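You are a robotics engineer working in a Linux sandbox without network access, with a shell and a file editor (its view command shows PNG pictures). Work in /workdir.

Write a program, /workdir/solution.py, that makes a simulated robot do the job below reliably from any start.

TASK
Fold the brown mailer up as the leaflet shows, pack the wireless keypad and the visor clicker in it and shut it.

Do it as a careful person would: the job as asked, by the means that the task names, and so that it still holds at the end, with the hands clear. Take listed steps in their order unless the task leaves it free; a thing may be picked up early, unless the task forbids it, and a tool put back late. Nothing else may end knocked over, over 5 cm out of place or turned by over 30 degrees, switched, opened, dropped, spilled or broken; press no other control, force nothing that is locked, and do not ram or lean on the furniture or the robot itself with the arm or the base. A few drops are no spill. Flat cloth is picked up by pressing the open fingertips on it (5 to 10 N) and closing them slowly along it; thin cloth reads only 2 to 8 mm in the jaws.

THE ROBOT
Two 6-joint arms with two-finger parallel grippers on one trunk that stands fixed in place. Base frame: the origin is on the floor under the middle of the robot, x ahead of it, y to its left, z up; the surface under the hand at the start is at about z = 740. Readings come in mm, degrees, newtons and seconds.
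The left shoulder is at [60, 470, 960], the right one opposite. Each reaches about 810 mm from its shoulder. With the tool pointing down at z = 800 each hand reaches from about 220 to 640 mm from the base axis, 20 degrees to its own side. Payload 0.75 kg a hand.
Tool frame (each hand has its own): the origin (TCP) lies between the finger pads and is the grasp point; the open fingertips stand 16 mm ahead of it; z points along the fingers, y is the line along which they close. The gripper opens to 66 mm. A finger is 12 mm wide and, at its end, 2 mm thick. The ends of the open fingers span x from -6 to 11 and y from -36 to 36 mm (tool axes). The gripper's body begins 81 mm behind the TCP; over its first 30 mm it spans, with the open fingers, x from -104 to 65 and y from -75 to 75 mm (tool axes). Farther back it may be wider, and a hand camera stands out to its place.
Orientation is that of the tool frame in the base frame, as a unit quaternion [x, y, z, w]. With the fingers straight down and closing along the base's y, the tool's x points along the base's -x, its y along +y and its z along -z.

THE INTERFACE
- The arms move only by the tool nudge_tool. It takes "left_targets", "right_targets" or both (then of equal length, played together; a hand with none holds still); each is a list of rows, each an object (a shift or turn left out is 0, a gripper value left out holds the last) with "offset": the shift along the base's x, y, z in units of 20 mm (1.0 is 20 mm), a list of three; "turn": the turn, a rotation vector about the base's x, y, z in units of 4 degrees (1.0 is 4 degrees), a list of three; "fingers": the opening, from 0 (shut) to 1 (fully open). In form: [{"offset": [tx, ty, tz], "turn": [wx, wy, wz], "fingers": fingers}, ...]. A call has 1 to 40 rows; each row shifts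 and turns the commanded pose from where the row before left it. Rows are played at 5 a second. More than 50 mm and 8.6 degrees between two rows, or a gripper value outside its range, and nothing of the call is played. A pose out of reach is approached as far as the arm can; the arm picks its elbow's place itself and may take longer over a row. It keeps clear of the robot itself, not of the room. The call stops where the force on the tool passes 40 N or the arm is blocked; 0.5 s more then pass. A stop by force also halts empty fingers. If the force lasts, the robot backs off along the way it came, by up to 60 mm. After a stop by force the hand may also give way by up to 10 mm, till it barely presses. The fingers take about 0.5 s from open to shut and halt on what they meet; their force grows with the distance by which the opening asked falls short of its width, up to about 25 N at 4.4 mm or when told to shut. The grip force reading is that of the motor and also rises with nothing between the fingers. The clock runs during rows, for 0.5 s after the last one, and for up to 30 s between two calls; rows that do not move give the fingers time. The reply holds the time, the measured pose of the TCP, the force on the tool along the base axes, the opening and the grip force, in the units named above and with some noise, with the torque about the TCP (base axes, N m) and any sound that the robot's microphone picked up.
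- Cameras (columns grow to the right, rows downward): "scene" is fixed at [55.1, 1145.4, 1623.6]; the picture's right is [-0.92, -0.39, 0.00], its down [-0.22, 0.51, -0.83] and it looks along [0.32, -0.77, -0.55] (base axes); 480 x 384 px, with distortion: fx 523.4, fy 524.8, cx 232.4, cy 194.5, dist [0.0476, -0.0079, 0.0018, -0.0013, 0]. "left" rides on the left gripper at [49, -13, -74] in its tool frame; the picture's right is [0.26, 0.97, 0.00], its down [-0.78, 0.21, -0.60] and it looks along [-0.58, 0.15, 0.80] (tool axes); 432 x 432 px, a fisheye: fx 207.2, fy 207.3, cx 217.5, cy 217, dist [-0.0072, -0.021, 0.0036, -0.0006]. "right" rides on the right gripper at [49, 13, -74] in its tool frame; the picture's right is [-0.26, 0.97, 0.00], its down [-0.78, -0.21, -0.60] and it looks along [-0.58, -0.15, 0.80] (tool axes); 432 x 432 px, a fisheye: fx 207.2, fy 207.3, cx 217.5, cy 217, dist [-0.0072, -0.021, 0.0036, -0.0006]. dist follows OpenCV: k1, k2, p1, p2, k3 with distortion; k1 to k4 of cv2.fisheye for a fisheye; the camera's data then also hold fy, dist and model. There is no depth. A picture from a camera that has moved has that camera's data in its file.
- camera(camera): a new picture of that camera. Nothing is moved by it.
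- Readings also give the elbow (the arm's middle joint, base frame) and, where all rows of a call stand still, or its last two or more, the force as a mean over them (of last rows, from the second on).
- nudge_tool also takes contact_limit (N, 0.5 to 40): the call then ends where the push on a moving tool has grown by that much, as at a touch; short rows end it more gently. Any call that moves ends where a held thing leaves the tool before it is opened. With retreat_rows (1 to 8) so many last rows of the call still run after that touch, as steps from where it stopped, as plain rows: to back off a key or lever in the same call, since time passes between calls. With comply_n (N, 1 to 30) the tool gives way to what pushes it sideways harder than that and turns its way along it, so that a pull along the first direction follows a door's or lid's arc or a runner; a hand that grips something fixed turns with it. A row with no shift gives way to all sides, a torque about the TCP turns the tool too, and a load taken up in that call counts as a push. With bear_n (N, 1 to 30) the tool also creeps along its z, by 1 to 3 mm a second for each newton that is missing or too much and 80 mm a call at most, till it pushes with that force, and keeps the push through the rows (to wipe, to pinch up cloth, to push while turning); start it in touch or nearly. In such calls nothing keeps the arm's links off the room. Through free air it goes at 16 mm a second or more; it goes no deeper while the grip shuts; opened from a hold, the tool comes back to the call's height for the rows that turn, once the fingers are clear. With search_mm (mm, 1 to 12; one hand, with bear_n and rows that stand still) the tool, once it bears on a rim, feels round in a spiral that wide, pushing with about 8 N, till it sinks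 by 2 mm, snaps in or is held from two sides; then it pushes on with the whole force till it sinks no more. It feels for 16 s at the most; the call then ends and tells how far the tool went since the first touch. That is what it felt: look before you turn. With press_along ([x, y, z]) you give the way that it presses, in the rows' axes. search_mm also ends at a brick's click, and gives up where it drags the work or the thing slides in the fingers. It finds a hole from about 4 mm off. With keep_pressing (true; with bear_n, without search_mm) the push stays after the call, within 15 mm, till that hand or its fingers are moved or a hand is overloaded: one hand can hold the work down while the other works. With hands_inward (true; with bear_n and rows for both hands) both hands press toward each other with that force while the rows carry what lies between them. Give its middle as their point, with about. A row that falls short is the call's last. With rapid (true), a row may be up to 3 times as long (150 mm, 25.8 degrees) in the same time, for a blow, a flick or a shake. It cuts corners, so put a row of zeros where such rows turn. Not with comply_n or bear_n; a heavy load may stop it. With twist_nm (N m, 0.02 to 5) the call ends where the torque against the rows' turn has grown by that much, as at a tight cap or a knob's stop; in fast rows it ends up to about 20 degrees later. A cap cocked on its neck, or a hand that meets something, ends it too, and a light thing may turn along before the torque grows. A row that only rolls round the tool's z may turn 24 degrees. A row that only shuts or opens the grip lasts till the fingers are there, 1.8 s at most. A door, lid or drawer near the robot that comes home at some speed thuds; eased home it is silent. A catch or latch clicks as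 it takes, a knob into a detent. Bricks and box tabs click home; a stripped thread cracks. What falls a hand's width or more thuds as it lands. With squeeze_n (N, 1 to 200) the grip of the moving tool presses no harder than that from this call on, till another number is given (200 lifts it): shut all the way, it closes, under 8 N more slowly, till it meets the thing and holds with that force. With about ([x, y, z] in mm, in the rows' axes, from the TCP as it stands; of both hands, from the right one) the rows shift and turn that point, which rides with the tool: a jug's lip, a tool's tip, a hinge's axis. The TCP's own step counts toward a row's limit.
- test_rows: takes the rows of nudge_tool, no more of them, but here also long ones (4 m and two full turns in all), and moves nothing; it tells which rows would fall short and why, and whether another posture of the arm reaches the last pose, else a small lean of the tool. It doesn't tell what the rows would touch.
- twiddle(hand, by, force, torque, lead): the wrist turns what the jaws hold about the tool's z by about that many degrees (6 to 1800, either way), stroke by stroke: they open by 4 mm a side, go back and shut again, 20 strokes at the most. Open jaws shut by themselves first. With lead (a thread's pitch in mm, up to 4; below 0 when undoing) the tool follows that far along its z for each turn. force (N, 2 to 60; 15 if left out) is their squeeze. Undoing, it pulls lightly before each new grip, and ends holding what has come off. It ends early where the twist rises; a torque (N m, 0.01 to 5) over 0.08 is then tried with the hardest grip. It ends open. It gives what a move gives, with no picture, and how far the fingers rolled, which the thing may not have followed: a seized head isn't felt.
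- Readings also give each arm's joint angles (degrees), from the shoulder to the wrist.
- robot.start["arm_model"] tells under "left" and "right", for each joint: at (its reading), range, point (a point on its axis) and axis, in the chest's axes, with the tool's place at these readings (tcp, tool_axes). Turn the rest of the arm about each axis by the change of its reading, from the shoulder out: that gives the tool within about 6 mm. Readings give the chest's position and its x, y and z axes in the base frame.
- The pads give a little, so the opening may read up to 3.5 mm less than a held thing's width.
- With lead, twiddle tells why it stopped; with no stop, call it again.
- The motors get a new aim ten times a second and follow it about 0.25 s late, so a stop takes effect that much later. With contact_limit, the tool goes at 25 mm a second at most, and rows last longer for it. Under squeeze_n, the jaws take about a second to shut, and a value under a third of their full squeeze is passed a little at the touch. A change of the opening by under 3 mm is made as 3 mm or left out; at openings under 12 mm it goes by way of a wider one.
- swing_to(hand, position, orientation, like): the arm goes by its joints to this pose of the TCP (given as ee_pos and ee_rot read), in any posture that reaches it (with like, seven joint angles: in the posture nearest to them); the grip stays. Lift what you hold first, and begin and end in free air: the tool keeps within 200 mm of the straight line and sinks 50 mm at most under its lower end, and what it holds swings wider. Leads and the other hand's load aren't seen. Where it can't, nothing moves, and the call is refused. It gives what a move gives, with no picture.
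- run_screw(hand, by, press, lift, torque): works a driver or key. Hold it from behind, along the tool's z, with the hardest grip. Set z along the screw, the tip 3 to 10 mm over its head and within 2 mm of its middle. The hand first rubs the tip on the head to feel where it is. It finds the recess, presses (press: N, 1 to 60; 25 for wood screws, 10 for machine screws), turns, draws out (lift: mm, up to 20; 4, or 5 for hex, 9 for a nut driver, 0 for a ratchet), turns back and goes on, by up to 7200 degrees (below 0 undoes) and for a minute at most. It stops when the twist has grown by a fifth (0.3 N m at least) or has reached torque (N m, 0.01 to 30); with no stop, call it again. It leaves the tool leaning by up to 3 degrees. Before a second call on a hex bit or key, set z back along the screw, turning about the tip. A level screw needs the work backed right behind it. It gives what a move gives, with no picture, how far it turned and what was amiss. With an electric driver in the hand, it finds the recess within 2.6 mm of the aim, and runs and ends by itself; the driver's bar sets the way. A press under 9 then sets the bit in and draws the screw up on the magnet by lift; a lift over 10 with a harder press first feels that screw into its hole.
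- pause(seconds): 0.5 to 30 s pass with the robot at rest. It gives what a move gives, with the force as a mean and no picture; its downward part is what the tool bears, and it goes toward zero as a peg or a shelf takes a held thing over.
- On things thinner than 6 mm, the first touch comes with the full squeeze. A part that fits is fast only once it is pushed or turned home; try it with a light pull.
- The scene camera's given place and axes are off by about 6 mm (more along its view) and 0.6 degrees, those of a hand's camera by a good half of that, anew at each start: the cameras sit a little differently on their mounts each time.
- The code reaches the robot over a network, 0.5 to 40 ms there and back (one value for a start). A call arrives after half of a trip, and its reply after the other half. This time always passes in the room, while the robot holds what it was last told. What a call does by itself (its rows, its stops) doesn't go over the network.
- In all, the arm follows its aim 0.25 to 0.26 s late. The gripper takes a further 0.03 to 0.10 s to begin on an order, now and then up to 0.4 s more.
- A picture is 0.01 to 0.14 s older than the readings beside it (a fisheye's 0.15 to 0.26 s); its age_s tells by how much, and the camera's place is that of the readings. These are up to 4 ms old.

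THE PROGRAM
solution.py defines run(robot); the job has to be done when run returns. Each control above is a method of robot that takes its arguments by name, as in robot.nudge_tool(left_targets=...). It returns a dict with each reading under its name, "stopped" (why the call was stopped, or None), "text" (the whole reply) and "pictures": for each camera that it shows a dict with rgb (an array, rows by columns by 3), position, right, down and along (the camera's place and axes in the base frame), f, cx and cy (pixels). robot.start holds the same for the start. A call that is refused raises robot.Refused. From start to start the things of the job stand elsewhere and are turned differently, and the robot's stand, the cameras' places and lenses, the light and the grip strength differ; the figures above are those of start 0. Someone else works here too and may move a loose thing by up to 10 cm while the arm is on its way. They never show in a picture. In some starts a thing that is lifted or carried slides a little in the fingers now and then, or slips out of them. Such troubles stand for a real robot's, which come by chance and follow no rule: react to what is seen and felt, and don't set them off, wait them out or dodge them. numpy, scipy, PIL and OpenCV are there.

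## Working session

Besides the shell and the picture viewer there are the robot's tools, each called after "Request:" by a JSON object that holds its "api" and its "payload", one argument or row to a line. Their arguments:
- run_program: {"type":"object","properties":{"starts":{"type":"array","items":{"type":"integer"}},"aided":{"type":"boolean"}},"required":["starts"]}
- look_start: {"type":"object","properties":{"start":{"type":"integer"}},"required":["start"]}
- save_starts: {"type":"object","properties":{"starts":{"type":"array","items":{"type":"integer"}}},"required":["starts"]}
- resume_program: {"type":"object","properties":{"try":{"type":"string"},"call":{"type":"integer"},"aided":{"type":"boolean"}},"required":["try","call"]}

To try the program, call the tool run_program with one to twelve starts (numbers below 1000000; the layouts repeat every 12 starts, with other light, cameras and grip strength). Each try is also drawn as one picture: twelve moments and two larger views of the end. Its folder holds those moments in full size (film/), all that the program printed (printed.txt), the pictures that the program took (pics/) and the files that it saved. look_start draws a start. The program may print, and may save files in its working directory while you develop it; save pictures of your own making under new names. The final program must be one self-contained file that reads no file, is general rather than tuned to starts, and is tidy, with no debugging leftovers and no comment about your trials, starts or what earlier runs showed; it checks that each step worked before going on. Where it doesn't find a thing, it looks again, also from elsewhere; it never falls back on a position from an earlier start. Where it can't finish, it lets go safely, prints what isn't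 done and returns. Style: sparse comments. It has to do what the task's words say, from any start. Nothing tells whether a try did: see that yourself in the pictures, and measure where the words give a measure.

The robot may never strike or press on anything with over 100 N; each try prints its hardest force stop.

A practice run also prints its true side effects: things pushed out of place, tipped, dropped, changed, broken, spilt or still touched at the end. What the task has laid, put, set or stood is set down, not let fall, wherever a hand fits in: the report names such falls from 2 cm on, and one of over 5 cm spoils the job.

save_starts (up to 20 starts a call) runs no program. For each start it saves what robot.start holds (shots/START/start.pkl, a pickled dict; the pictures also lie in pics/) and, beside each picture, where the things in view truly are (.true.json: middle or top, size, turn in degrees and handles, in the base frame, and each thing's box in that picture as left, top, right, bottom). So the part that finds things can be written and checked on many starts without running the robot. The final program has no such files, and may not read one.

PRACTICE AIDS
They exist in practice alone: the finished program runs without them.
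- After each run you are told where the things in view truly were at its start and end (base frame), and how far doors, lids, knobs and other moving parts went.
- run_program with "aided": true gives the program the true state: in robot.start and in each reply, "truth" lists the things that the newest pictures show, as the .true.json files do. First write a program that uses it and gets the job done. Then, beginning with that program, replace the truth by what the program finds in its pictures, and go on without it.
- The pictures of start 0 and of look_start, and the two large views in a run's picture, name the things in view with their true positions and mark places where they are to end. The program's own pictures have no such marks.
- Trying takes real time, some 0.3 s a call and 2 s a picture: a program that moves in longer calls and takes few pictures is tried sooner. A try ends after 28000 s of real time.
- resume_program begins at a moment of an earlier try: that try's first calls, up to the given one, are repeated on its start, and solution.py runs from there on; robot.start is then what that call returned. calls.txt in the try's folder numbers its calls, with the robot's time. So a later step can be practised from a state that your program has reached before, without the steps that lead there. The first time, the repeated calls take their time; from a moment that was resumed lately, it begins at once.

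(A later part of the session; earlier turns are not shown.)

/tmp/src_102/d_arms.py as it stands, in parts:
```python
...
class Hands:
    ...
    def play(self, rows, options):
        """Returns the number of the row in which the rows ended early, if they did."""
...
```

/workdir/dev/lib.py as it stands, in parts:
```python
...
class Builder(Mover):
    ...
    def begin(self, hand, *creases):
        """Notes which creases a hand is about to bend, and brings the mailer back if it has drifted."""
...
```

View /workdir/v/a.png

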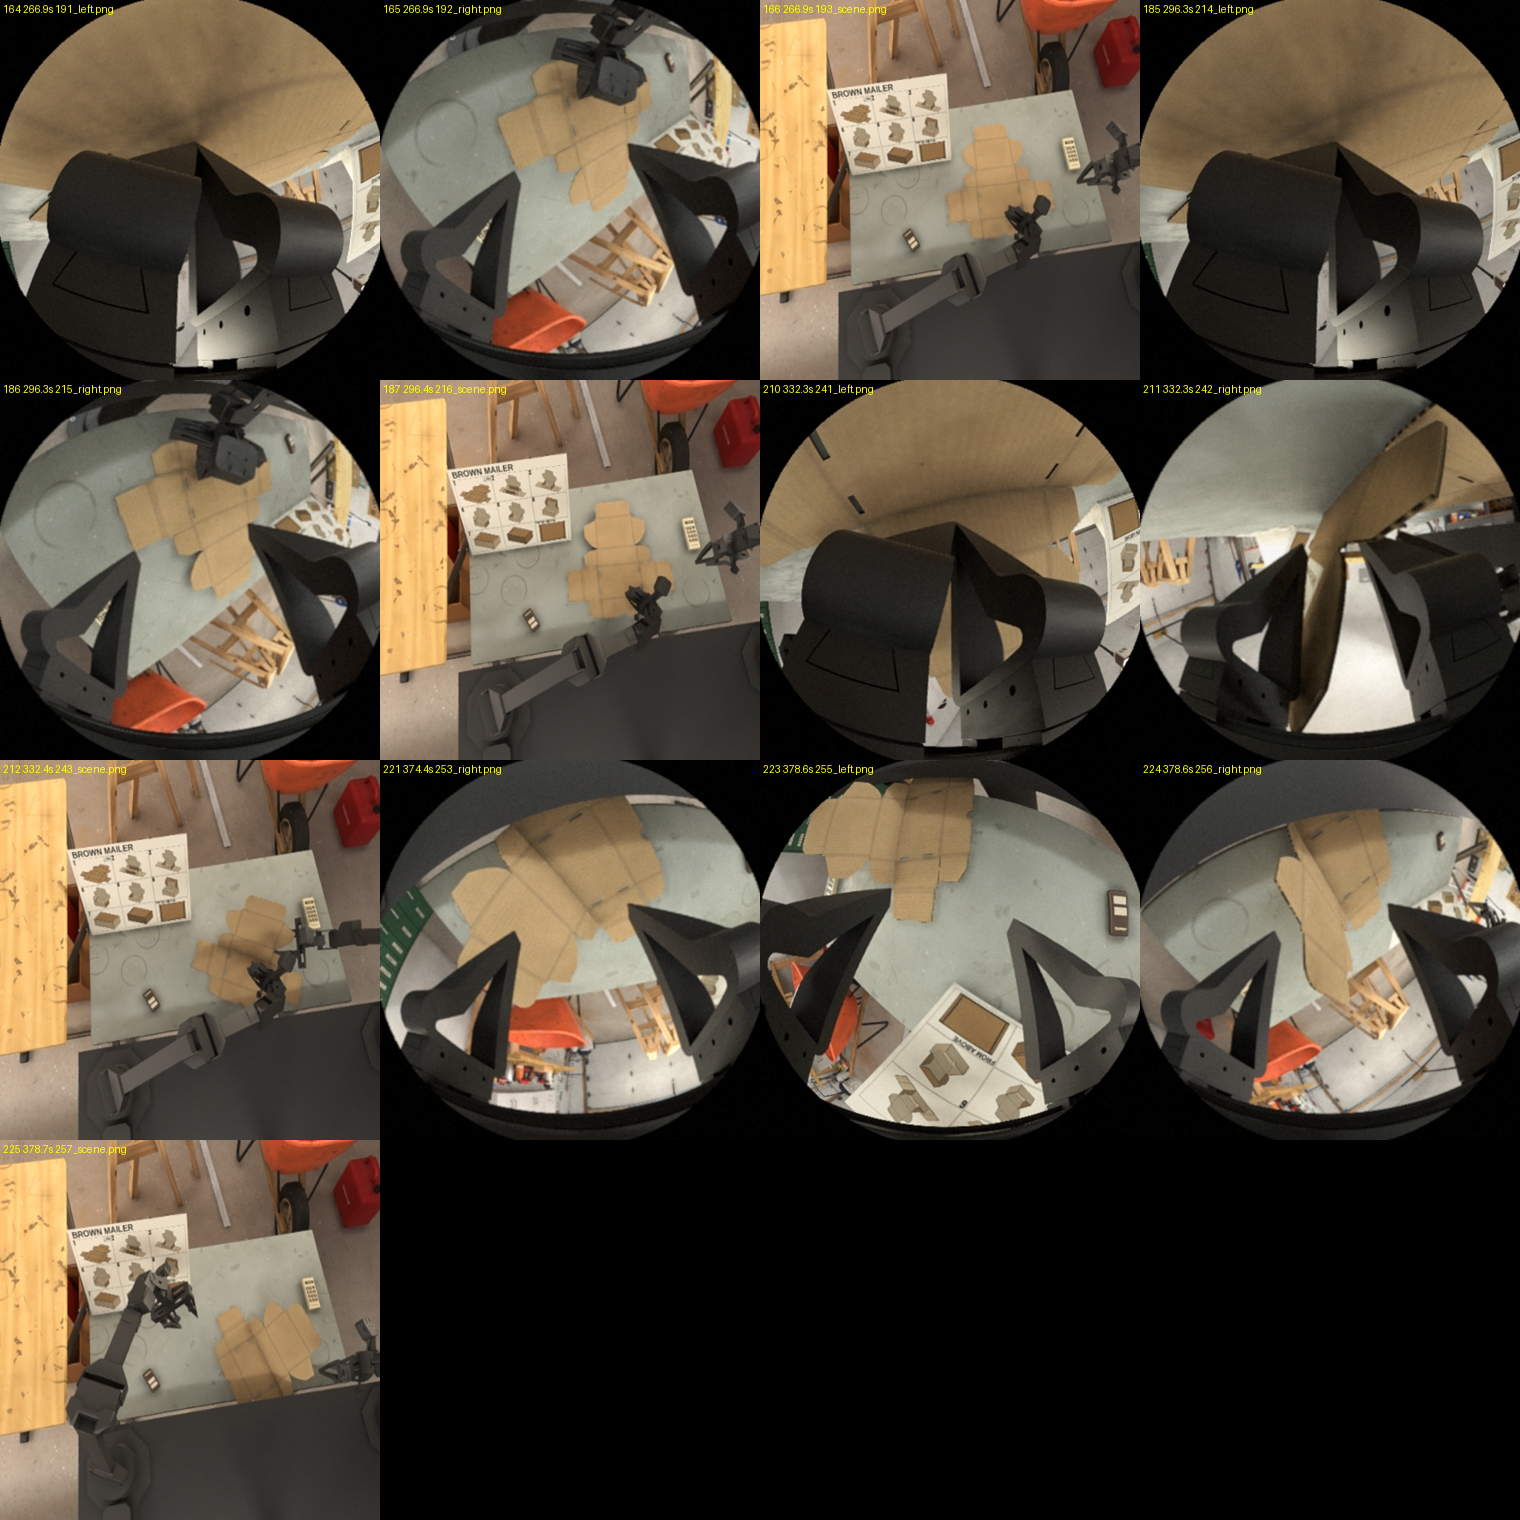

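View /workdir/v/b.png

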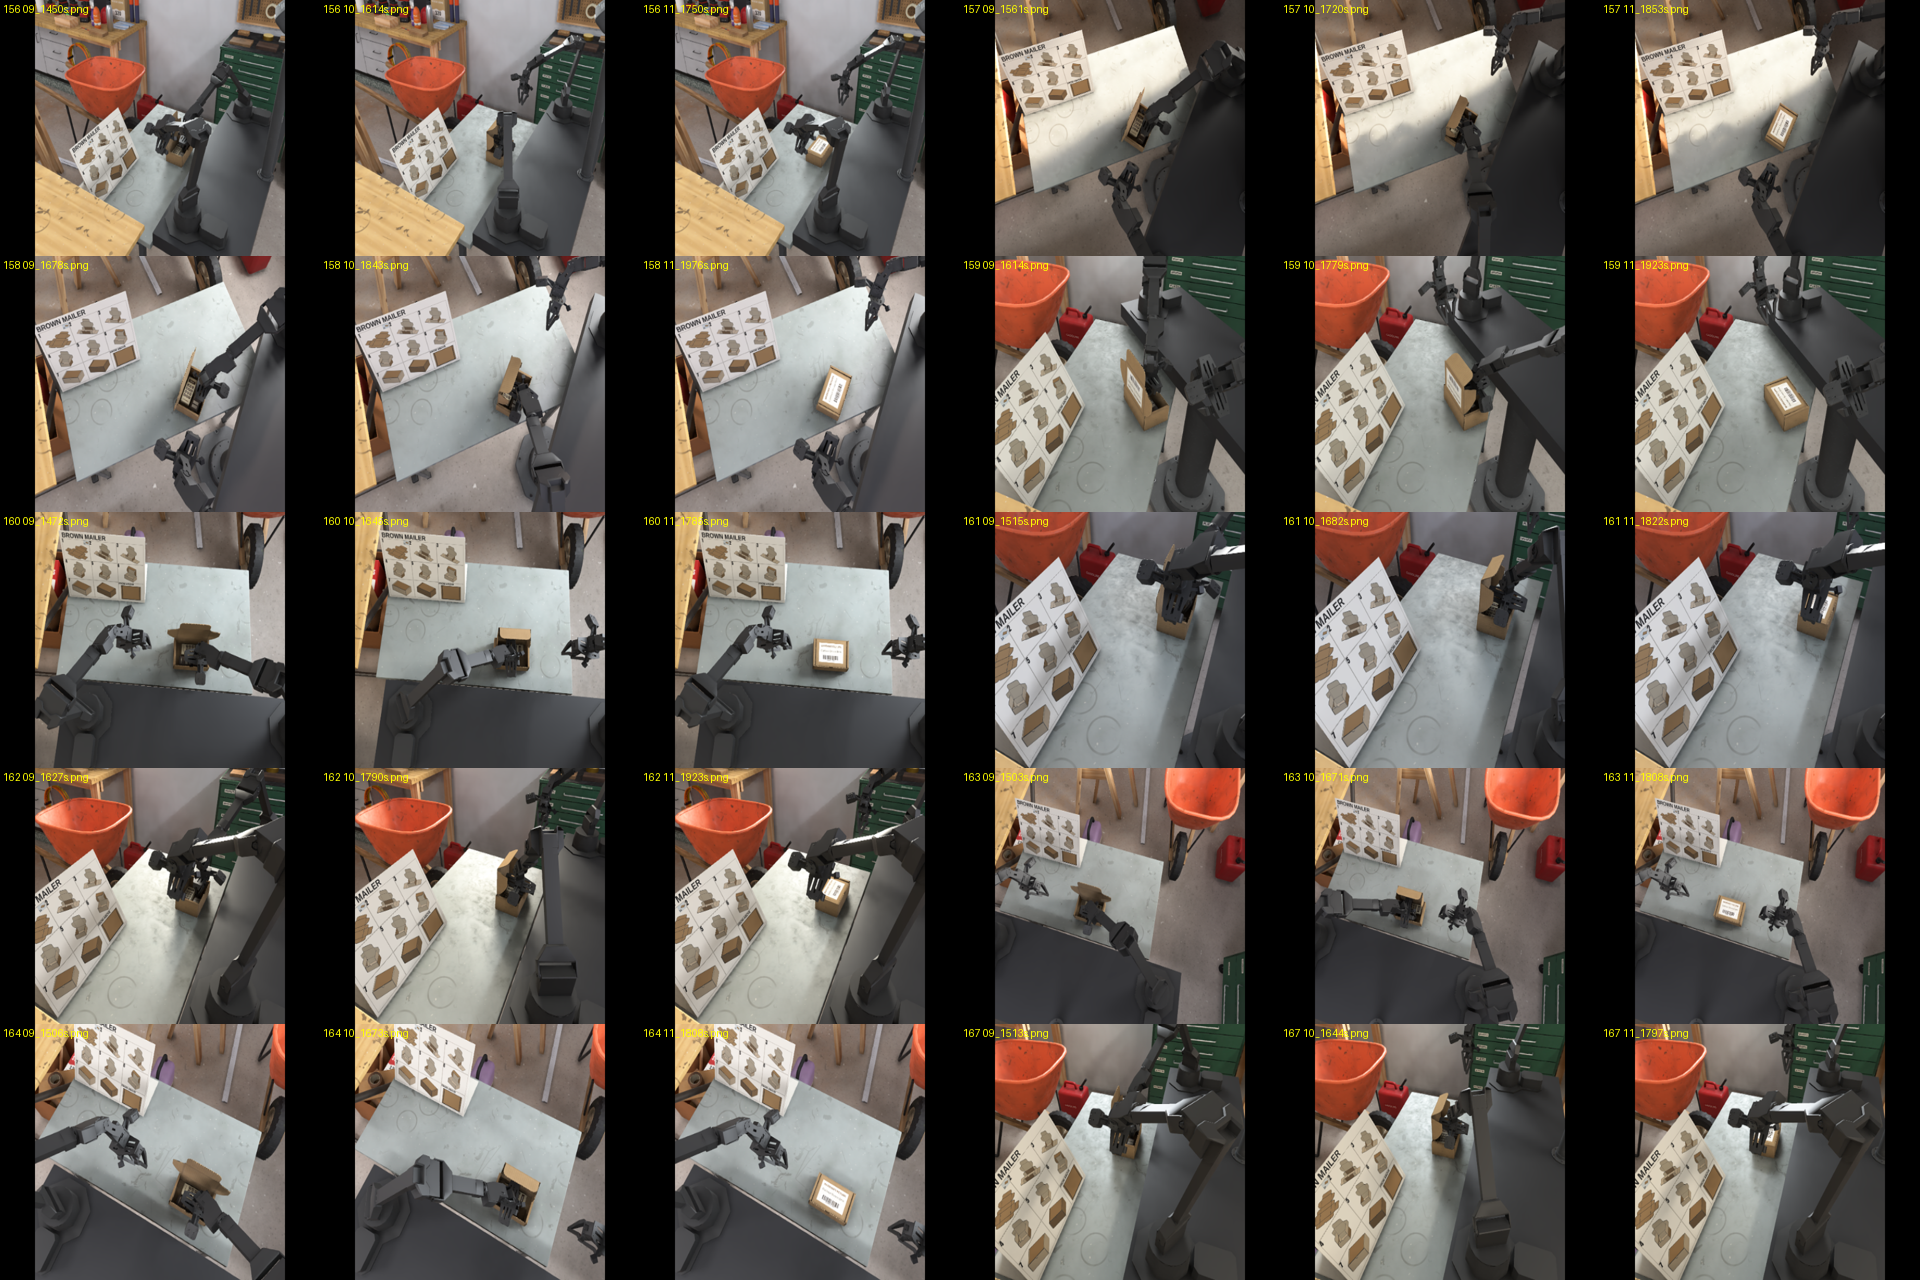

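```bash
cd /workdir && cat dev/x.py; cat dev/harness.py
```

```text
def run(robot):
    R,H,W=begin(robot)
    play(W)
# ---- dev harness
import os, pickle, threading, time, sys, builtins, traceback
np.set_printoptions(precision=1, suppress=True, linewidth=200)
ODDS = 30
LOG = None
def print(*a, loud=False, **k):
    if LOG is None or loud: builtins.print(*a, **k)
    if LOG is not None: builtins.print(*a, file=LOG, flush=True, **k)
class Spy:
    """wraps the robot: watchdog, call count, truth, picture log"""
    def __init__(s, robot):
        s.r = robot; s.start = robot.start; s.Refused = robot.Refused; s.n = 0; s.truth = {}; s.t = time.time(); s.log = []; s.last = robot.start; s.odd = 0
        s.note(robot.start)
        def dog():
            while True:
                time.sleep(5)
                if time.time() - s.t > 400: builtins.print('WATCHDOG', flush=True); os._exit(3)
        threading.Thread(target=dog, daemon=True).start()
    def note(s, r):
        for t in r.get('truth', []) or []: s.truth[t['name'].replace('brown mailer ', '')] = dict(t, call=s.n)
    def __getattr__(s, name):
        def f(**kw):
            try: r = getattr(s.r, name)(**kw)
            except s.Refused as e: print(f'  [{s.n}] REFUSED', str(e)[:200]); raise
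            s.n += 1; s.t = time.time(); s.note(r); assert s.n < 6000
            if name != 'camera' and name != 'test_rows':
                s.last = r
                with open('forces.txt', 'a') as g: g.write(f"{s.n} {r['time']:.0f} {name[:5]} {''.join(h[0] for h in HANDS if h + '_targets' in kw)} " + ' | '.join(f"{np.array(r[h + '_ee_pos'])} F {np.array(r[h + '_ft_force'])} {norm(r[h + '_ft_force']):.0f} w {r[h + '_grip_width']}" for h in HANDS) + ' ' + '>'.join(f.name for f in traceback.extract_stack()[-6:-1]) + '\n')
                odd = [l for l in r['text'].split('\n') if l.split(':')[0].replace(' ', '_') not in KNOWN and 'joints allow' not in l and 'stops so far' not in l]
                if odd: print(f'  [{s.n}] ODD', '; '.join(odd)[:170]); s.odd += bool(r['stopped']); assert s.odd < ODDS, 'too odd'
            return r
        return f
    def M(s):
        m = s.truth['brown mailer']; return on_table(*m['centre'][:2], m['yaw'])
    def angles(s, since=-99):
        return {SHORT(k): t['now'] for k, t in s.truth.items() if 'now' in t and t['call'] > since}
    def brief(s):
        if 'brown mailer' not in s.truth: return ''
        m = s.truth['brown mailer']
        now = {'box': f"{m['centre'][0]:.0f},{m['centre'][1]:.0f},{m['yaw']:.0f}", **{ABBR(SHORT(k)): round(t['now']) for k, t in sorted(s.truth.items()) if 'now' in t}}
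        old = s.__dict__.get('shown', {}); s.shown = now
        return (f"TILT {m['tilt']} " if m.get('tilt') else '') + ' '.join(f'{k}={v}' for k, v in now.items() if v != old.get(k, 0))
def SHORT(k): return k.replace(' wall top', ' top').replace(' wall', '').replace('lid wing', 'wing').replace(' flap', '')
def ABBR(k): return k.replace('left ', 'L').replace('right ', 'R').replace('front ear', 'fe').replace('back ear', 'be')
KNOWN = {'time', 'chest_position', 'chest_axes', 'head_pan,_tilt'} | {h + '_' + k for h in HANDS for k in ('ee_pos', 'ee_rot', 'ft_force', 'moment', 'grip_width', 'finger_force', 'joint_angles', 'elbow', 'mean_force')}
def state(W, h, tip=TIP):
    a = W.hands[h]; Mi = inv(W.frame)
    return f"{h[0]} tip {at(Mi @ a.T, tip)} aim {at(Mi @ a.target, tip)} F {Mi[:3,:3] @ a.force} w {a.width}"
def caller(depth=2): return sys._getframe(depth).f_code.co_name
class Dev(Job):
    G = None; TRUE = False
    def keep(self, V, tag, **kw):
        R = self.hands.robot; aided = 'brown mailer' in R.truth
        if self.G is None and aided: self.G = self.M @ inv(R.M())
        rec = dict(tag=tag, n=R.n, views=[(v.camera, v.n, v.T) for v in V], M=self.M, angles=dict(self.angles), worker=self.worker, true=R.angles(V[0].n - 1), stale=R.angles(), trueM=self.G @ R.M() if aided else None,
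                   arms={h: (self.hands[h].q, self.hands[h].width, self.hands[h].error) for h in HANDS}, items={k: R.truth[k] for k in ('wireless keypad', 'visor clicker') if k in R.truth}, G=self.G, **kw)
        with open('sees.pkl', 'ab') as f: pickle.dump(rec, f)
        return rec
    def views(self, *a):
        V = super().views(*a); self.seen = V
        return V
    def failed(self, e):
        print('   ^ at', self.hands.robot.n, [f.name for f in traceback.extract_tb(e.__traceback__)][1:])
        self.fails = getattr(self, 'fails', 0) + 1; assert self.fails < 14, 'too many failures'
        self.snap('failed', ('left', 'right', 'scene'))
    def snap(self, tag, cams=None):
        H = self.hands; V = [H.look(c) for c in cams or (self.worker, 'scene')]
        for v in V:
            if v.camera == 'scene' and self.scene is not None: v.T = self.scene
        self.keep(V, tag, free=()); print(f'[{H.robot.n}] {tag}:', H.robot.brief(), '|', state(self, self.worker)); mark(self)
    def see(self, *free, **kw):
        R = self.hands.robot; before = self.M, dict(self.angles); err = None
        try: super().see(*free, **kw)
        except Trouble as e:
            if 'to be seen' not in str(e): raise
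            err = e
        now = self.M, self.angles; self.M, self.angles = before
        rec = self.keep(self.seen, caller(), free=[self.named(n) for n in free], kw=kw, got=now, share=self.share, contents=dict(self.contents), obstacles={k: v[1] for k, v in self.obstacles.items()}); self.M, self.angles = now
        off = {k: a for k, a in rec['true'].items() if abs(self.angles.get(k, 0) - a) > (13 if k.split()[-1] in ('top', 'inner', 'ear') else 5)}
        D = np.eye(4) if rec['trueM'] is None else inv(rec['trueM']) @ self.M
        print(f'[{R.n}] {caller()}:', R.brief(), '| saw', ' '.join(f'{ABBR(self.named(n))}={self.angle(n):.0f}' for n in free), f'{self.share:.2f}',
              'OFF ' + ' '.join(f'{ABBR(k)}={self.angles.get(k, 0):.0f}/{a:.0f}' for k, a in off.items()) if off else '', f'FIT {D[:2,3]} {heading(D[:,0]):.1f}' if norm(D[:2,3]) > 3.5 or abs(heading(D[:,0])) > 1.7 else '')
        if rec['trueM'] is not None:
            assert R.truth['brown mailer'].get('tilt', 0) < 40, 'box tipped'
            bad = {k: a for k, a in off.items() if abs(self.angles.get(k, 0) - a) > 22}
            if self.TRUE and (bad or err or norm(D[:2, 3]) > 9): print('  CORRECTED'); self.angles.update(rec['true']); self.M = rec['trueM']; err = None
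        mark(self)
        if err: raise err
    def see_blank(self):
        super().see_blank(); R = self.hands.robot
        if 'brown mailer' in R.truth: self.G = self.M @ inv(R.M())
def mark(W, name=None):
    R = W.hands.robot; n = R.n + W.base; os.makedirs('m', exist_ok=True)
    d = {k: v for k, v in W.__dict__.items() if k not in ('hands', 'obstacles', 'seen', 'base')}
    pickle.dump(dict(arms={h: {k: v for k, v in W.hands[h].__dict__.items() if k != 'load'} for h in HANDS}, n=n, world=d, obstacles={k: v[1] for k, v in W.obstacles.items()}, truth=R.truth, clicks=W.hands.clicks, gains=W.hands.gains), open(f'm/{n}.pkl', 'wb'))
    if name: print(f'MARK {name} call {n} t {R.last["time"]:.0f} cpu {time.process_time():.0f}')
_look = Hands.look
def look(self, camera):
    v = _look(self, camera); v.n = self.robot.n; return v
Hands.look = look
def begin(robot, path=None, quiet=True, cls=None):
    global LOG
    if quiet: LOG = open('log.txt', 'w')
    R = Spy(robot); H = Hands(R); W = (cls or Dev)(H); W.base = 0
    import re; W.start = int((re.findall(r'start(\d+)', os.getcwd()) or [-1])[-1]); print(os.getcwd())
    if path:
        C = pickle.load(open(path, 'rb')); W.base = C['n']; W.__dict__.update(C['world']); H.clicks = C['clicks']
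        for h in HANDS: H[h].__dict__.update(C['arms'][h]); H[h].lag = np.clip(H[h].lag, LAG - 1.2, LAG + 1.2)
        W.obstacles = {k: (BLOCKS.get(k, ROUND_LEAFLET), T) for k, T in C['obstacles'].items()}
        from PIL import Image; import glob
        d = os.path.dirname(os.path.dirname(path))
        for c in ('left', 'right', 'scene'):
            fs = sorted((int(os.path.basename(f).split('_')[0]), f) for f in glob.glob(f'{d}/pics/*_{c}.png') if '/000_' not in f)
            if 'gains' in C: H.gains = C['gains']
            elif fs: H.gains[c] = white_balance(dict(rgb=np.array(Image.open(fs[0][1]).convert('RGB'))))
        R.truth = {k: dict(t, call=-9) for k, t in C['truth'].items()}; R.n = W.base; W.base = 0
    return R, H, W
def play(W, first=0, last=99):
    R = W.hands.robot
    for k, step in enumerate(W.steps()):
        if first <= k <= last:
            try: ok = W.attempt(*step)
            except Exception as e:
                print(traceback.format_exc()[-900:]); print(f'CRASH {e!r} in', [f.name for f in traceback.extract_tb(e.__traceback__)][1:], loud=True); ok = False
            if not ok: print(f'FAILED step {k} {step[0]} at call {R.n + W.base} t {R.last["time"]:.0f}', loud=True); return False
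            mark(W, str(k))
    print(f'done, t {R.last["time"]:.0f} cpu {time.process_time():.0f} stops {R.odd} retries {getattr(W, "fails", 0)}', loud=True); return True
def inbox(W, name):
    R = W.hands.robot; t = R.truth[{'clicker': 'visor clicker', 'keypad': 'wireless keypad'}[name]]
    return at(inv(R.M()), t['centre']), round(wrap(t['yaw'] - R.truth['brown mailer']['yaw'])), t.get('tilt'), t['call']
```

```bash
cd /workdir && grep -n "def fork_pose" -A14 src/*.py; grep -n "    def go" -A32 src/*.py; grep -n "    def slide" -A75 src/*.py | cut -d- -f3- ; grep -n "a hand is blocked" -B28 -A6 src/*.py | cut -d- -f3-
```

```text
src/h_touch.py:209:def fork_pose(angle, opening=66.0, x=74.0, r=45.0):
src/h_touch.py-210-    """The right hand, coming from the side, with one finger under the back wall."""
src/h_touch.py-211-    slope, slant, trail = [np.interp(angle, FORK[:, 0], column) for column in FORK.T[1:]]
src/h_touch.py-212-    along, face, across = [arc_point(0, (0, 1, 0), angle + a, 1) for a in (0, 90, 90 - trail)]
src/h_touch.py-213-    R = aim(-cos(slope) * (sin(slant) * along + (cos(slant), 0, 0)) - sin(slope) * face, across)
src/h_touch.py-214-    return tip_at(r * along - CARD / 2 * face + (x, HALF_Y, CARD / 2), R, finger_tip(R, opening, -face))
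src/h_touch.py-215-
src/h_touch.py-216-
src/h_touch.py-217-# An ear's angle, and the tilt, heading and roll of the finger that pushes it.
src/h_touch.py-218-EARS = {"right back ear": np.array([(0, 52, 175, 40), (145, 46, 158, 40)], float),
src/h_touch.py-219-        "right front ear": np.array([(-45, 28, 198, 66), (30, 50, 177, 66)], float)}
src/h_touch.py-220-
src/h_touch.py-221-
src/h_touch.py-222-def ear_pose(angles, name, change):
src/h_touch.py-223-    stance = [np.interp(angles[name], EARS[name][:, 0], column) for column in EARS[name].T[1:]]
src/h_touch.py:84:    def go(self, hand, poses, step=8.0, forces=None, openings=None, brace=0.0):
src/h_touch.py-85-        """Moves through poses, with a force exerted and an opening at each. The other hand may brace against it."""
src/h_touch.py-86-        H, path, extras = self.hands, [], [np.r_[self.hands[hand].push, self.hands[hand].opening]]
src/h_touch.py-87-        for i, T in enumerate(poses):
src/h_touch.py-88-            line = H.line(hand, self.placed(T), step, path[-1] if path else None)
src/h_touch.py-89-            path += line
src/h_touch.py-90-            extra = np.r_[self.frame[:3, :3] @ (np.zeros(3) if forces is None else forces[i]),
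src/h_touch.py-91-                          H[hand].opening if openings is None else openings[i]]
src/h_touch.py-92-            extras += list(np.linspace(extras[-1], extra, len(line) + 1)[1:])
src/h_touch.py-93-        extras = np.array(extras[1:])
src/h_touch.py-94-        paths, pushes, mate = {hand: H.joint_path(hand, path)}, {hand: extras[:, :3]}, H[OTHER[hand]]
src/h_touch.py-95-        if brace:
src/h_touch.py-96-            paths[mate.hand], pushes[mate.hand] = [mate.goal] * len(path), mate.push * UP - brace * extras[:, :3] * (1, 1, 0)
src/h_touch.py-97-        H.run(paths, 1, pushes, openings={hand: extras[:, 3]})
src/h_touch.py-98-
src/h_touch.py-99-    def trace(self, hand, poses, openings=None, most=16.0):
src/h_touch.py-100-        """Moves through poses one by one, pushing as hard as it takes to keep up with them."""
src/h_touch.py-101-        arm = self.hands[hand]
src/h_touch.py-102-        force = self.frame[:3, :3].T @ arm.push
src/h_touch.py-103-        for i, T in enumerate(poses):
src/h_touch.py-104-            for _ in range(3):
src/h_touch.py-105-                arm.goal, arm.way = arm.q, np.zeros(6)
src/h_touch.py-106-                self.go(hand, [T], 20, [force], openings and [openings[i]])
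src/h_touch.py-107-                miss = at(arm.target, TIP) - at(arm.T, TIP)
src/h_touch.py-108-                force = force + 0.6 * self.frame[:3, :3].T @ arm.stiffness() @ miss
src/h_touch.py-109-                force *= min(1, most / (norm(force) + 1e-9))
src/h_touch.py-110-                if norm(miss) < 3.5:
src/h_touch.py-111-                    break
src/h_touch.py-112-            if norm(miss) > 14:
src/h_touch.py-113-                raise Trouble(f"the {hand} hand is held back")
src/h_touch.py-114-            if _ == 2: print('   trace', i, self.frame[:3, :3].T @ miss, force)  # DEV
src/h_touch.py-115-
src/h_touch.py-116-    def bear(self, hand, T, newtons, back=(0, 0, 30)):
src/k_move.py:64:    def slide_path(self, target):
        """Places of the blank on its way to a target, clear of the leaflet and well on the table."""
        leaflet, ts = self.obstacles["leaflet"][1], np.linspace(0, 1, 17)

        def path(bulge):
            return [shifted(between(self.M, target, t), sin(180 * t) * bulge) for t in ts]

        def cost(bulge):
            places = path(bulge)[1:-1]
            gap = min(LEAFLET.gap(leaflet, at(M, OUTLINE)) for M in places)
            support = min(self.on_top(at(M, (0, 30, 0))) for M in places)
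            return norm(bulge) + 8 * max(15 - gap, 0) + 3 * max(60 - support, 0)

        return path(min((rot(2, a) @ (r, 0, 0) for r in (0, 20, 40, 70) for a in range(0, 360, 45)), key=cost))

src/k_move.py:79:    def slide(self, path):
        """Drags the flat blank with a fingertip of each hand."""
        H, places, offers = self.hands, path[::4], {}
        self.employ("right")
        for h in HANDS:
            room, offers[h] = self.room(h, []), []
            cards = [P[P[:, 2] > TABLE + 9] for P in (card_points(unfold(M, self.angles)) for M in places)]
            for xy, tilt, swivel, roll in stances(SLIDE_POINTS, (20, 33, 45), (0, 35), (0, 30, -30)):
                point = np.array([SIDE[h] * xy[0], xy[1], CARD])
                R = outward(h, at(places[2], point), tilt, swivel, roll)
                poses = [tip_against(at(M, point), -UP, R) for M in places]
                flat = abs(cast(self.frames(), at(self.M, point + 300 * UP), -UP[None])[0][0] - 300) < 4
                if flat and min(self.on_top(at(M, point)) for M in places) > 15 and all(H[h].solve(T, 5) is not None for T in poses):
                    parts = [arm_parts(H[h], H[h].solve(T), 0) for T in poses]
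                    if min(*map(room, parts), *map(gap_to, parts, cards)) > 8 and abs(R[2, 1]) < 0.5:
                        offers[h].append((point, R, parts))
        for pair in stances(*[range(len(offers[h])) for h in HANDS]):
            (a, _, left), (b, _, right) = grips = [offers[h][i] for h, i in zip(HANDS, pair)]
            if norm(a - b) > 160 and all(gap_between(A, B) > 20 for A, B in zip(left, right)):
                break
        else:
            raise Trouble("the hands cannot slide the mailer")
        print('slide', a, b, pair)  # DEV
        for h, (point, R, _) in zip(HANDS, grips):
            self.bear(h, self.planned(tip_against(at(self.M, point), -UP, R)), 15)
        start = {h: H[h].target for h in HANDS}
        steps = path[1:] if self.astray(path[-1], 50, 15) else path[4::4]
        tips = {h: np.array([at(M @ inv(self.M) @ start[h], TIP) for M in [self.M] + steps]) for h in HANDS}
        H.run({h: H.joint_path(h, [tip_at(tip, start[h][:3, :3]) for tip in tips[h][1:]]) for h in HANDS}, 2,
              {h: 6 * unit(np.diff(tips[h], axis=0)) - 15 * UP for h in HANDS})
        for _ in range(2):
            misses = {h: (tips[h][-1] - at(H[h].T, TIP)) * (1, 1, 0) for h in HANDS}
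            pushes = {h: H[h].push * (1, 1, 0) + 0.7 * (H[h].stiffness() @ misses[h]) * (1, 1, 0) for h in HANDS}
            H.run({h: [H[h].goal] for h in HANDS}, 2, {h: [f * min(1, 12 / norm(f)) - 15 * UP] for h, f in pushes.items()})
        print('  slid', [at(H[h].T, TIP) - tips[h][-1] for h in HANDS])  # DEV
        self.M = path[-1]
        for h in HANDS:
            self.let_go(h)
        self.park(*HANDS)

    def make_room(self):
        """Brings the blank to where it can be folded, setting aside what lies in the way."""
        target = self.work_spot()
        print('spot', target[:2, 3], round(heading(target[:, 0]), 1))  # DEV
        for tries in range(8):
            self.see_blank()
            there = not self.astray(target, *np.multiply((7, 2), max(1, tries / 2.5)))
            path = [self.M] if there else self.slide_path(target)
            if not self.clear(path):
                if there:
                    self.spot = target
                    return self.see()
                self.slide(path)
        raise Trouble("the mailer cannot be brought within reach")

    def clear(self, path):
        """Sets aside the items that the blank or the hands would meet. Returns whether there were any."""
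        busy = np.vstack([card_points(unfold(M, {}))[::2] for M in path] + [at(path[-1], low_hand_points())])
        busy[:, 2], views, moved = TABLE + 5, [self.hands.look(h) for h in HANDS], False
        for name in ITEMS:
            place = find_item(name, views, self.whereabouts(name)[:2, 3])
            if place is not None:
                self.note(name, place)
            if BLOCKS[name].gap(self.whereabouts(name), busy) < 9:
                self.set_aside(name, busy)
                moved = True
        return moved

    @contextmanager
    def ignoring(self, name):
        thing = self.obstacles.pop(name)
        try:
            yield
        finally:
            self.obstacles[name] = thing

        """Returns the number of the row in which the rows ended early, if they did."""
        for i in range(0, max(map(len, rows.values())), 40):
            before = {h: self[h].read for h in HANDS}
            self.take(self.robot.nudge_tool(**{h + "_targets": r[i:i + 40] for h, r in rows.items()}, **options))
            if "out of reach" in self.reply["text"] or self.reply["stopped"] and "left the tool" not in self.reply["text"]:
                self.lose_track()
            if self.reply["stopped"]:
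                for h in HANDS:
                    self.take_up(h, None if h in rows else before[h])
                row = re.search(r"in row (\d+)", self.reply["text"])
                return i + (int(row[1]) - 1 if row else 39)
        return None

    def take_up(self, hand, before):
        """A stop sets both commanded poses to the measured ones; an idle hand is put back as it was."""
        arm = self[hand]
        arm.lost = True
        if before is None:
            push, arm.push = arm.push, np.zeros(3)
            arm.told, arm.push = arm.lead(arm.q, np.zeros(6)), push
        elif arm.push.any():
            step = {"offset": ((arm.told - before)[:3, 3] / 60).tolist(), "turn": (turn_of(arm.told @ inv(before)) / 12).tolist()}
            self.take(self.robot.nudge_tool(**{hand + "_targets": 3 * [step]}))

    def lose_track(self):
        for arm in self.arms.values():
            arm.goal, arm.way, arm.push, arm.holding, arm.lost = arm.q, np.zeros(6), np.zeros(3), False, True
            arm.told = arm.lead(arm.goal, arm.way)
src/d_arms.py:165:        raise Trouble("a hand is blocked")

    def ease(self):
        """A press grows as it lasts; this keeps a holding hand's well under the force that stops the robot."""
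        for h, arm in self.arms.items():
            if arm.holding and norm(arm.force) > 31 and arm.push[2] < -9:
                arm.push = arm.push + min(norm(arm.force) - 27, 8) / 1.3 * UP
```

```bash
cd /workdir && cat > dev/e30.py <<'E'
def run(robot):
    R,H,W=begin(robot)
    play(W,0,2)
E
python3 dev/mk.py dev/e30.py; sed -n 135,200p src/d_arms.py; grep -n "    def park" -A32 src/*.py | cut -d- -f3-; grep -n "    def travel" -A62 src/*.py | cut -d- -f3-
```

```text
    def play(self, rows, options):
        """Returns the number of the row in which the rows ended early, if they did."""
        for i in range(0, max(map(len, rows.values())), 40):
            before = {h: self[h].read for h in HANDS}
            self.take(self.robot.nudge_tool(**{h + "_targets": r[i:i + 40] for h, r in rows.items()}, **options))
            if "out of reach" in self.reply["text"] or self.reply["stopped"] and "left the tool" not in self.reply["text"]:
                self.lose_track()
            if self.reply["stopped"]:
                for h in HANDS:
                    self.take_up(h, None if h in rows else before[h])
                row = re.search(r"in row (\d+)", self.reply["text"])
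                return i + (int(row[1]) - 1 if row else 39)
        return None

    def take_up(self, hand, before):
        """A stop sets both commanded poses to the measured ones; an idle hand is put back as it was."""
        arm = self[hand]
        arm.lost = True
        if before is None:
            push, arm.push = arm.push, np.zeros(3)
            arm.told, arm.push = arm.lead(arm.q, np.zeros(6)), push
        elif arm.push.any():
            step = {"offset": ((arm.told - before)[:3, 3] / 60).tolist(), "turn": (turn_of(arm.told @ inv(before)) / 12).tolist()}
            self.take(self.robot.nudge_tool(**{hand + "_targets": 3 * [step]}))

    def lose_track(self):
        for arm in self.arms.values():
            arm.goal, arm.way, arm.push, arm.holding, arm.lost = arm.q, np.zeros(6), np.zeros(3), False, True
            arm.told = arm.lead(arm.goal, arm.way)
        raise Trouble("a hand is blocked")

    def ease(self):
        """A press grows as it lasts; this keeps a holding hand's well under the force that stops the robot."""
        for h, arm in self.arms.items():
            if arm.holding and norm(arm.force) > 31 and arm.push[2] < -9:
                arm.push = arm.push + min(norm(arm.force) - 27, 8) / 1.3 * UP
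                self.send({h: [arm.lead(arm.goal, arm.way)]})

    def wait(self, seconds):
        for _ in range(int(np.ceil(seconds / 4))):
            self.take(self.robot.pause(seconds=min(seconds, 4)))
            if self.reply["stopped"]:
                self.lose_track()
            self.ease()

    def run(self, paths, still=0, pushes=(), **options):
        """Follows lists of joint readings, leading each joint by its friction. Pushes are forces along the way."""
        told = {}
        for h, path in paths.items():
            arm, told[h] = self[h], []
            last = arm.goal
            for i, q in enumerate(path):
                arm.push = pushes[h][i] if h in pushes else arm.push
                moved = np.abs(q - last) > 0.08
                arm.way = np.where(moved, np.sign(q - last), arm.way)
                last = np.where(moved, q, last)
                told[h].append(arm.lead(q, arm.way))
            arm.goal = path[-1]
        self.send(told, still, **options)

    def joint_path(self, hand, poses):
        path = [self[hand].solve(T, 0.5) for T in poses]
        if any(q is None for q in path):
            raise Trouble(f"the {hand} arm cannot reach")
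        return path
src/h_touch.py:135:    def park(self, *hands):
        for hand in sorted(hands, key=lambda h: self.hands[h].push.any()):
            if self.hands[hand].push.any():
                self.let_go(hand)
            self.look_from(hand, self.lookout(hand))

    def look_from(self, hand, q):
        arm = self.hands[hand]
        if np.abs(arm.goal - q).max() > 4 or arm.lost:
            self.travel(hand, q, still=1)
        if arm.opening < 66 and not arm.load:
            self.hands.grip(hand, 66.0)

    def fingertip(self, hand, way):
        T = self.planned(self.hands[hand].T)
        return at(T, finger_tip(T[:3, :3], self.hands[hand].opening, way))

    def hook(self, crease, way, length, top, stance, preload, curl, lowest):
        """Lifts a flap off the table by the friction of a pad on its edge, and lets it go again."""
        H, hand, way = self.hands, self.worker, np.asarray(way, float)
        self.reach(hand, hook_pose(crease, way, stance, 0, length + 4, 7), 35 * UP, 66.0)
        down = 0.45 * preload * UP * H.touch(hand, most=14)
        z = max(self.fingertip(hand, way)[2], -4 if down.any() else lowest)
        toward = (self.fingertip(self.holder, way) - self.fingertip(hand, way)) * (1, 1, 0)
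        skew = toward / abs(toward @ way) + way  # a push straight at the holding hand does not turn the mailer
        self.go(hand, [hook_pose(crease, way, stance, 0, r, z) for r in (length + 1, length - 2)], 2,
                [-down - 3 * way, -down + (preload + 1) * (skew - way)], brace=0.4)
        r = np.clip((self.fingertip(hand, way) - crease) @ way, length - 6, length + 2)
        angles = np.r_[np.degrees(np.array([0, 1.5, 3]) / length), np.linspace(350 / length, top, 9)]
        loads = np.interp(angles, (25, 60), (preload, 0.45 * preload))
        forces = [arc_point(0, way, a, -f) + f * cos(a) * skew + arc_point(0, way, a + 90, a / 18) for a, f in zip(angles, loads)]
        self.go(hand, [hook_pose(crease, way, stance, a, r - curl * min(a / 26, 1) ** 2, z) for a in angles], 6, forces, brace=0.5)
        p = self.fingertip(hand, way) - crease; print(f'  hook z {z:.1f} in {r - length:.1f} up {np.hypot(p @ way, p[2] - z) - length:.1f}', down[2])  # DEV
src/g_world.py:112:    def travel(self, hand, q, margin=14.0, still=0):
        H, arm = self.hands, self.hands[hand]
        arm.lag += 0.25 * (LAG - arm.lag)
        out, into = [arm.goal], [q]
        margins = (margin, 7.0) if H[OTHER[hand]].holding else (26.0, margin, 7.0)  # a holding hand is not kept waiting
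        route = next(filter(None, (self.route(hand, arm.goal, q, least) for least in margins)), None)
        if not route:
            out, into = self.way_out(hand, arm.goal), self.way_out(hand, q)[::-1]
            route = self.route(hand, out[-1], into[0], 10.0) or self.route(hand, out[-1], into[0], 1.0)
        if not route:
            raise Trouble(f"the {hand} hand finds no free way")
        legs = [H.arc(hand, b, a) + [b] for a, b in zip(out[-1:] + route, route)]  # a row at rest keeps a corner from being cut
        H.run({hand: out[1:] + sum(legs, []) + into[1:]}, still)
        if arm.lost:
            H.swing(hand, q)
```

Request:
{"api": "run_program", "payload": {
  "starts": [165,159],
  "aided": true
}}

```text
start 165: the program ran to its end; ended at 352 s after 220 calls; force stops 0; side effects: none; picture: runs/103_start165/film.png
truly, at the start (base frame, mm): brown mailer middle [309.0, 34.0, 741.0], turned -94.0 degrees; wireless keypad middle [499.0, -308.0, 749.0], turned -143.0 degrees; brown mailer inside top [313.0, 33.0, 743.0], turned -94.0 degrees; visor clicker middle [303.0, 350.0, 748.0], turned 119.0 degrees; brown mailer left wall top middle [321.0, 186.0, 741.0], turned to 0.0 degrees (shut 90.0, open 0.0); brown mailer left inner wall middle [324.0, 219.0, 741.0], turned to 0.0 degrees (shut 90.0, open 0.0); brown mailer left back ear middle [403.0, 137.0, 741.0], turned to 0.0 degrees (shut 90.0, open 0.0); brown mailer left outer wall middle [319.0, 152.0, 741.0], turned to -0.0 degrees (shut 90.0, open 0.0); brown mailer left lid wing middle [490.0, 120.0, 741.0], turned to 0.0 degrees (shut 90.0, open 0.0); brown mailer left front ear middle [233.0, 150.0, 741.0], turned to -0.0 degrees (shut 90.0, open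 0.0); brown mailer right outer wall middle [300.0, -85.0, 741.0], turned to -0.0 degrees (shut 90.0, open 0.0); brown mailer right wall top middle [298.0, -119.0, 741.0], turned to 0.0 degrees (shut 90.0, open 0.0); brown mailer right front ear middle [216.0, -69.0, 741.0], turned to -0.0 degrees (shut 90.0, open 0.0); brown mailer back wall middle [396.0, 27.0, 741.0], turned to -0.0 degrees (shut 90.0, open 0.0); brown mailer right inner wall middle [295.0, -152.0, 741.0], turned to 0.0 degrees (shut 90.0, open 0.0); brown mailer right back ear middle [386.0, -82.0, 741.0], turned to 0.0 degrees (shut 90.0, open 0.0)
truly, at the end (base frame, mm): brown mailer middle [381.0, -22.0, 741.0], turned -95.0 degrees; wireless keypad middle [508.0, -346.0, 749.0], turned 90.0 degrees; brown mailer inside top [385.0, -23.0, 743.0], turned -95.0 degrees; visor clicker middle [303.0, 350.0, 748.0], turned 119.0 degrees; brown mailer right outer wall middle [370.0, -141.0, 742.0], turned to 0.0 degrees (shut 90.0, open 0.0); brown mailer right front ear middle [285.0, -124.0, 742.0], turned to 0.1 degrees (shut 90.0, open 0.0); brown mailer front wall middle [295.0, -14.0, 742.0], turned to 1.2 degrees (shut 90.0, open 0.0); brown mailer right back ear middle [431.0, -137.0, 771.0], turned to 8.9 degrees (shut 90.0, open 0.0); brown mailer right wall top middle [367.0, -175.0, 742.0], turned to 1.1 degrees (shut 90.0, open 0.0); brown mailer back wall middle [445.0, -28.0, 771.0], turned to 74.4 degrees (shut 90.0, open 0.0); brown mailer right inner wall middle [364.0, -208.0, 742.0], turned to -0.0 degrees (shut 90.0, open 0.0); brown mailer right lid wing middle [461.0, -130.0, 853.0], turned to -1.3 degrees (shut 90.0, open 0.0); brown mailer lid middle [469.0, -31.0, 853.0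], turned to -0.8 degrees (shut 90.0, open 0.0); brown mailer left front ear middle [306.0, 95.0, 742.0], turned to 0.6 degrees (shut 90.0, open 0.0); brown mailer left outer wall middle [392.0, 96.0, 742.0], turned to 0.1 degrees (shut 90.0, open 0.0); brown mailer left back ear middle [455.0, 81.0, 770.0], turned to -0.0 degrees (shut 90.0, open 0.0)
truly, parts that move: brown mailer left wall top turns from 90 (shut) to 0 (open) degrees: 0 at the start, 0 to 0 on the way, 0 at the end; brown mailer left inner wall turns from 90 (shut) to 0 (open) degrees: 0 at the start, 0 to 0 on the way, 0 at the end; brown mailer left back ear turns from 90 (shut) to 0 (open) degrees: 0 at the start, 0 to 0 on the way, -0 at the end; brown mailer left outer wall turns from 90 (shut) to 0 (open) degrees: -0 at the start, -0 to 0.3 on the way, 0.1 at the end; brown mailer left lid wing turns from 90 (shut) to 0 (open) degrees: 0 at the start, 0 to 0 on the way, -0 at the end; brown mailer left front ear turns from 90 (shut) to 0 (open) degrees: -0 at the start, -0 to 0.6 on the way, 0.6 at the end; brown mailer right outer wall turns from 90 (shut) to 0 (open) degrees: -0 at the start, -0.7 to 0.7 on the way, 0 at the end; brown mailer right wall top turns from 90 (shut) to 0 (open) degrees: 0 at the start, 0 to 1.3 on the way, 1.1 at the end
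done, t 352 cpu 43 stops 2 retries 0

start 159: the program ran to its end; ended at 453 s after 309 calls; force stops 2, the hardest at 40 N; side effects: none; picture: runs/103_start159/film.png
truly, at the start (base frame, mm): brown mailer middle [339.0, -68.0, 741.0], turned -140.0 degrees; wireless keypad middle [284.0, -339.0, 749.0], turned 80.0 degrees; brown mailer inside top [341.0, -71.0, 743.0], turned -140.0 degrees; visor clicker middle [663.0, 124.0, 748.0], turned -143.0 degrees; brown mailer right lid wing middle [374.0, -265.0, 741.0], turned to 0.0 degrees (shut 90.0, open 0.0); brown mailer right back ear middle [310.0, -205.0, 741.0], turned to 0.0 degrees (shut 90.0, open 0.0); brown mailer lid middle [450.0, -200.0, 741.0], turned to -0.0 degrees (shut 90.0, open 0.0); brown mailer back wall middle [395.0, -135.0, 741.0], turned to -0.0 degrees (shut 90.0, open 0.0); brown mailer tuck flap middle [502.0, -263.0, 741.0], turned to -0.0 degrees (shut 90.0, open 0.0); brown mailer right outer wall middle [248.0, -145.0, 741.0], turned to -0.0 degrees (shut 90.0, open 0.0); brown mailer right wall top middle [222.0, -167.0, 741.0], turned to 0.0 degrees (shut 90.0, open 0.0); brown mailer right inner wall middle [196.0, -188.0, 741.0], turned to 0.0 degrees (shut 90.0, open 0.0); brown mailer left lid wing middle [526.0, -137.0, 741.0], turned to 0.0 degrees (shut 90.0, open 0.0); brown mailer left back ear middle [478.0, -63.0, 741.0], turned to 0.0 degrees (shut 90.0, open 0.0); brown mailer right front ear middle [200.0, -73.0, 741.0], turned to -0.0 degrees (shut 90.0, open 0.0); brown mailer front wall middle [283.0, -2.0, 741.0], turned to 0.0 degrees (shut 90.0, open 0.0)
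truly, at the end (base frame, mm): brown mailer middle [363.0, 14.0, 741.0], turned -93.0 degrees; wireless keypad middle [284.0, -339.0, 749.0], turned 80.0 degrees; brown mailer inside top [367.0, 14.0, 743.0], turned -93.0 degrees; visor clicker middle [663.0, 124.0, 748.0], turned -143.0 degrees; brown mailer right front ear middle [273.0, -92.0, 742.0], turned to 0.1 degrees (shut 90.0, open 0.0); brown mailer front wall middle [277.0, 18.0, 742.0], turned to 1.2 degrees (shut 90.0, open 0.0); brown mailer right outer wall middle [358.0, -105.0, 742.0], turned to 0.0 degrees (shut 90.0, open 0.0); brown mailer right wall top middle [356.0, -139.0, 742.0], turned to 1.2 degrees (shut 90.0, open 0.0); brown mailer right back ear middle [419.0, -99.0, 770.0], turned to 5.4 degrees (shut 90.0, open 0.0); brown mailer back wall middle [427.0, 11.0, 771.0], turned to 75.9 degrees (shut 90.0, open 0.0); brown mailer right inner wall middle [355.0, -172.0, 742.0], turned to 0.0 degrees (shut 90.0, open 0.0); brown mailer right lid wing middle [445.0, -89.0, 854.0], turned to -1.2 degrees (shut 90.0, open 0.0); brown mailer lid middle [449.0, 10.0, 854.0], turned to -0.6 degrees (shut 90.0, open 0.0); brown mailer left front ear middle [283.0, 128.0, 742.0], turned to -0.0 degrees (shut 90.0, open 0.0); brown mailer left outer wall middle [369.0, 133.0, 742.0], turned to 0.1 degrees (shut 90.0, open 0.0); brown mailer left back ear middle [432.0, 121.0, 770.0], turned to -0.1 degrees (shut 90.0, open 0.0)
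truly, parts that move: brown mailer right lid wing turns from 90 (shut) to 0 (open) degrees: 0 at the start, -6.9 to 0.4 on the way, -1.2 at the end; brown mailer right back ear turns from 90 (shut) to 0 (open) degrees: 0 at the start, -0.1 to 27.2 on the way, 5.4 at the end; brown mailer lid turns from 90 (shut) to 0 (open) degrees: -0 at the start, -4.7 to 0.1 on the way, -0.6 at the end; brown mailer back wall turns from 90 (shut) to 0 (open) degrees: -0 at the start, -0 to 133.6 on the way, 75.9 at the end; brown mailer tuck flap turns from 90 (shut) to 0 (open) degrees: -0 at the start, -0 to -0 on the way, 0 at the end; brown mailer right outer wall turns from 90 (shut) to 0 (open) degrees: -0 at the start, -0.1 to 0.2 on the way, 0 at the end; brown mailer right wall top turns from 90 (shut) to 0 (open) degrees: 0 at the start, 0 to 1.2 on the way, 1.2 at the end; brown mailer right inner wall turns from 90 (shut) to 0 (open) degrees: 0 at the start, 0 to 0 on the way, 0 at the end
done, t 453 cpu 43 stops 2 retries 2
```

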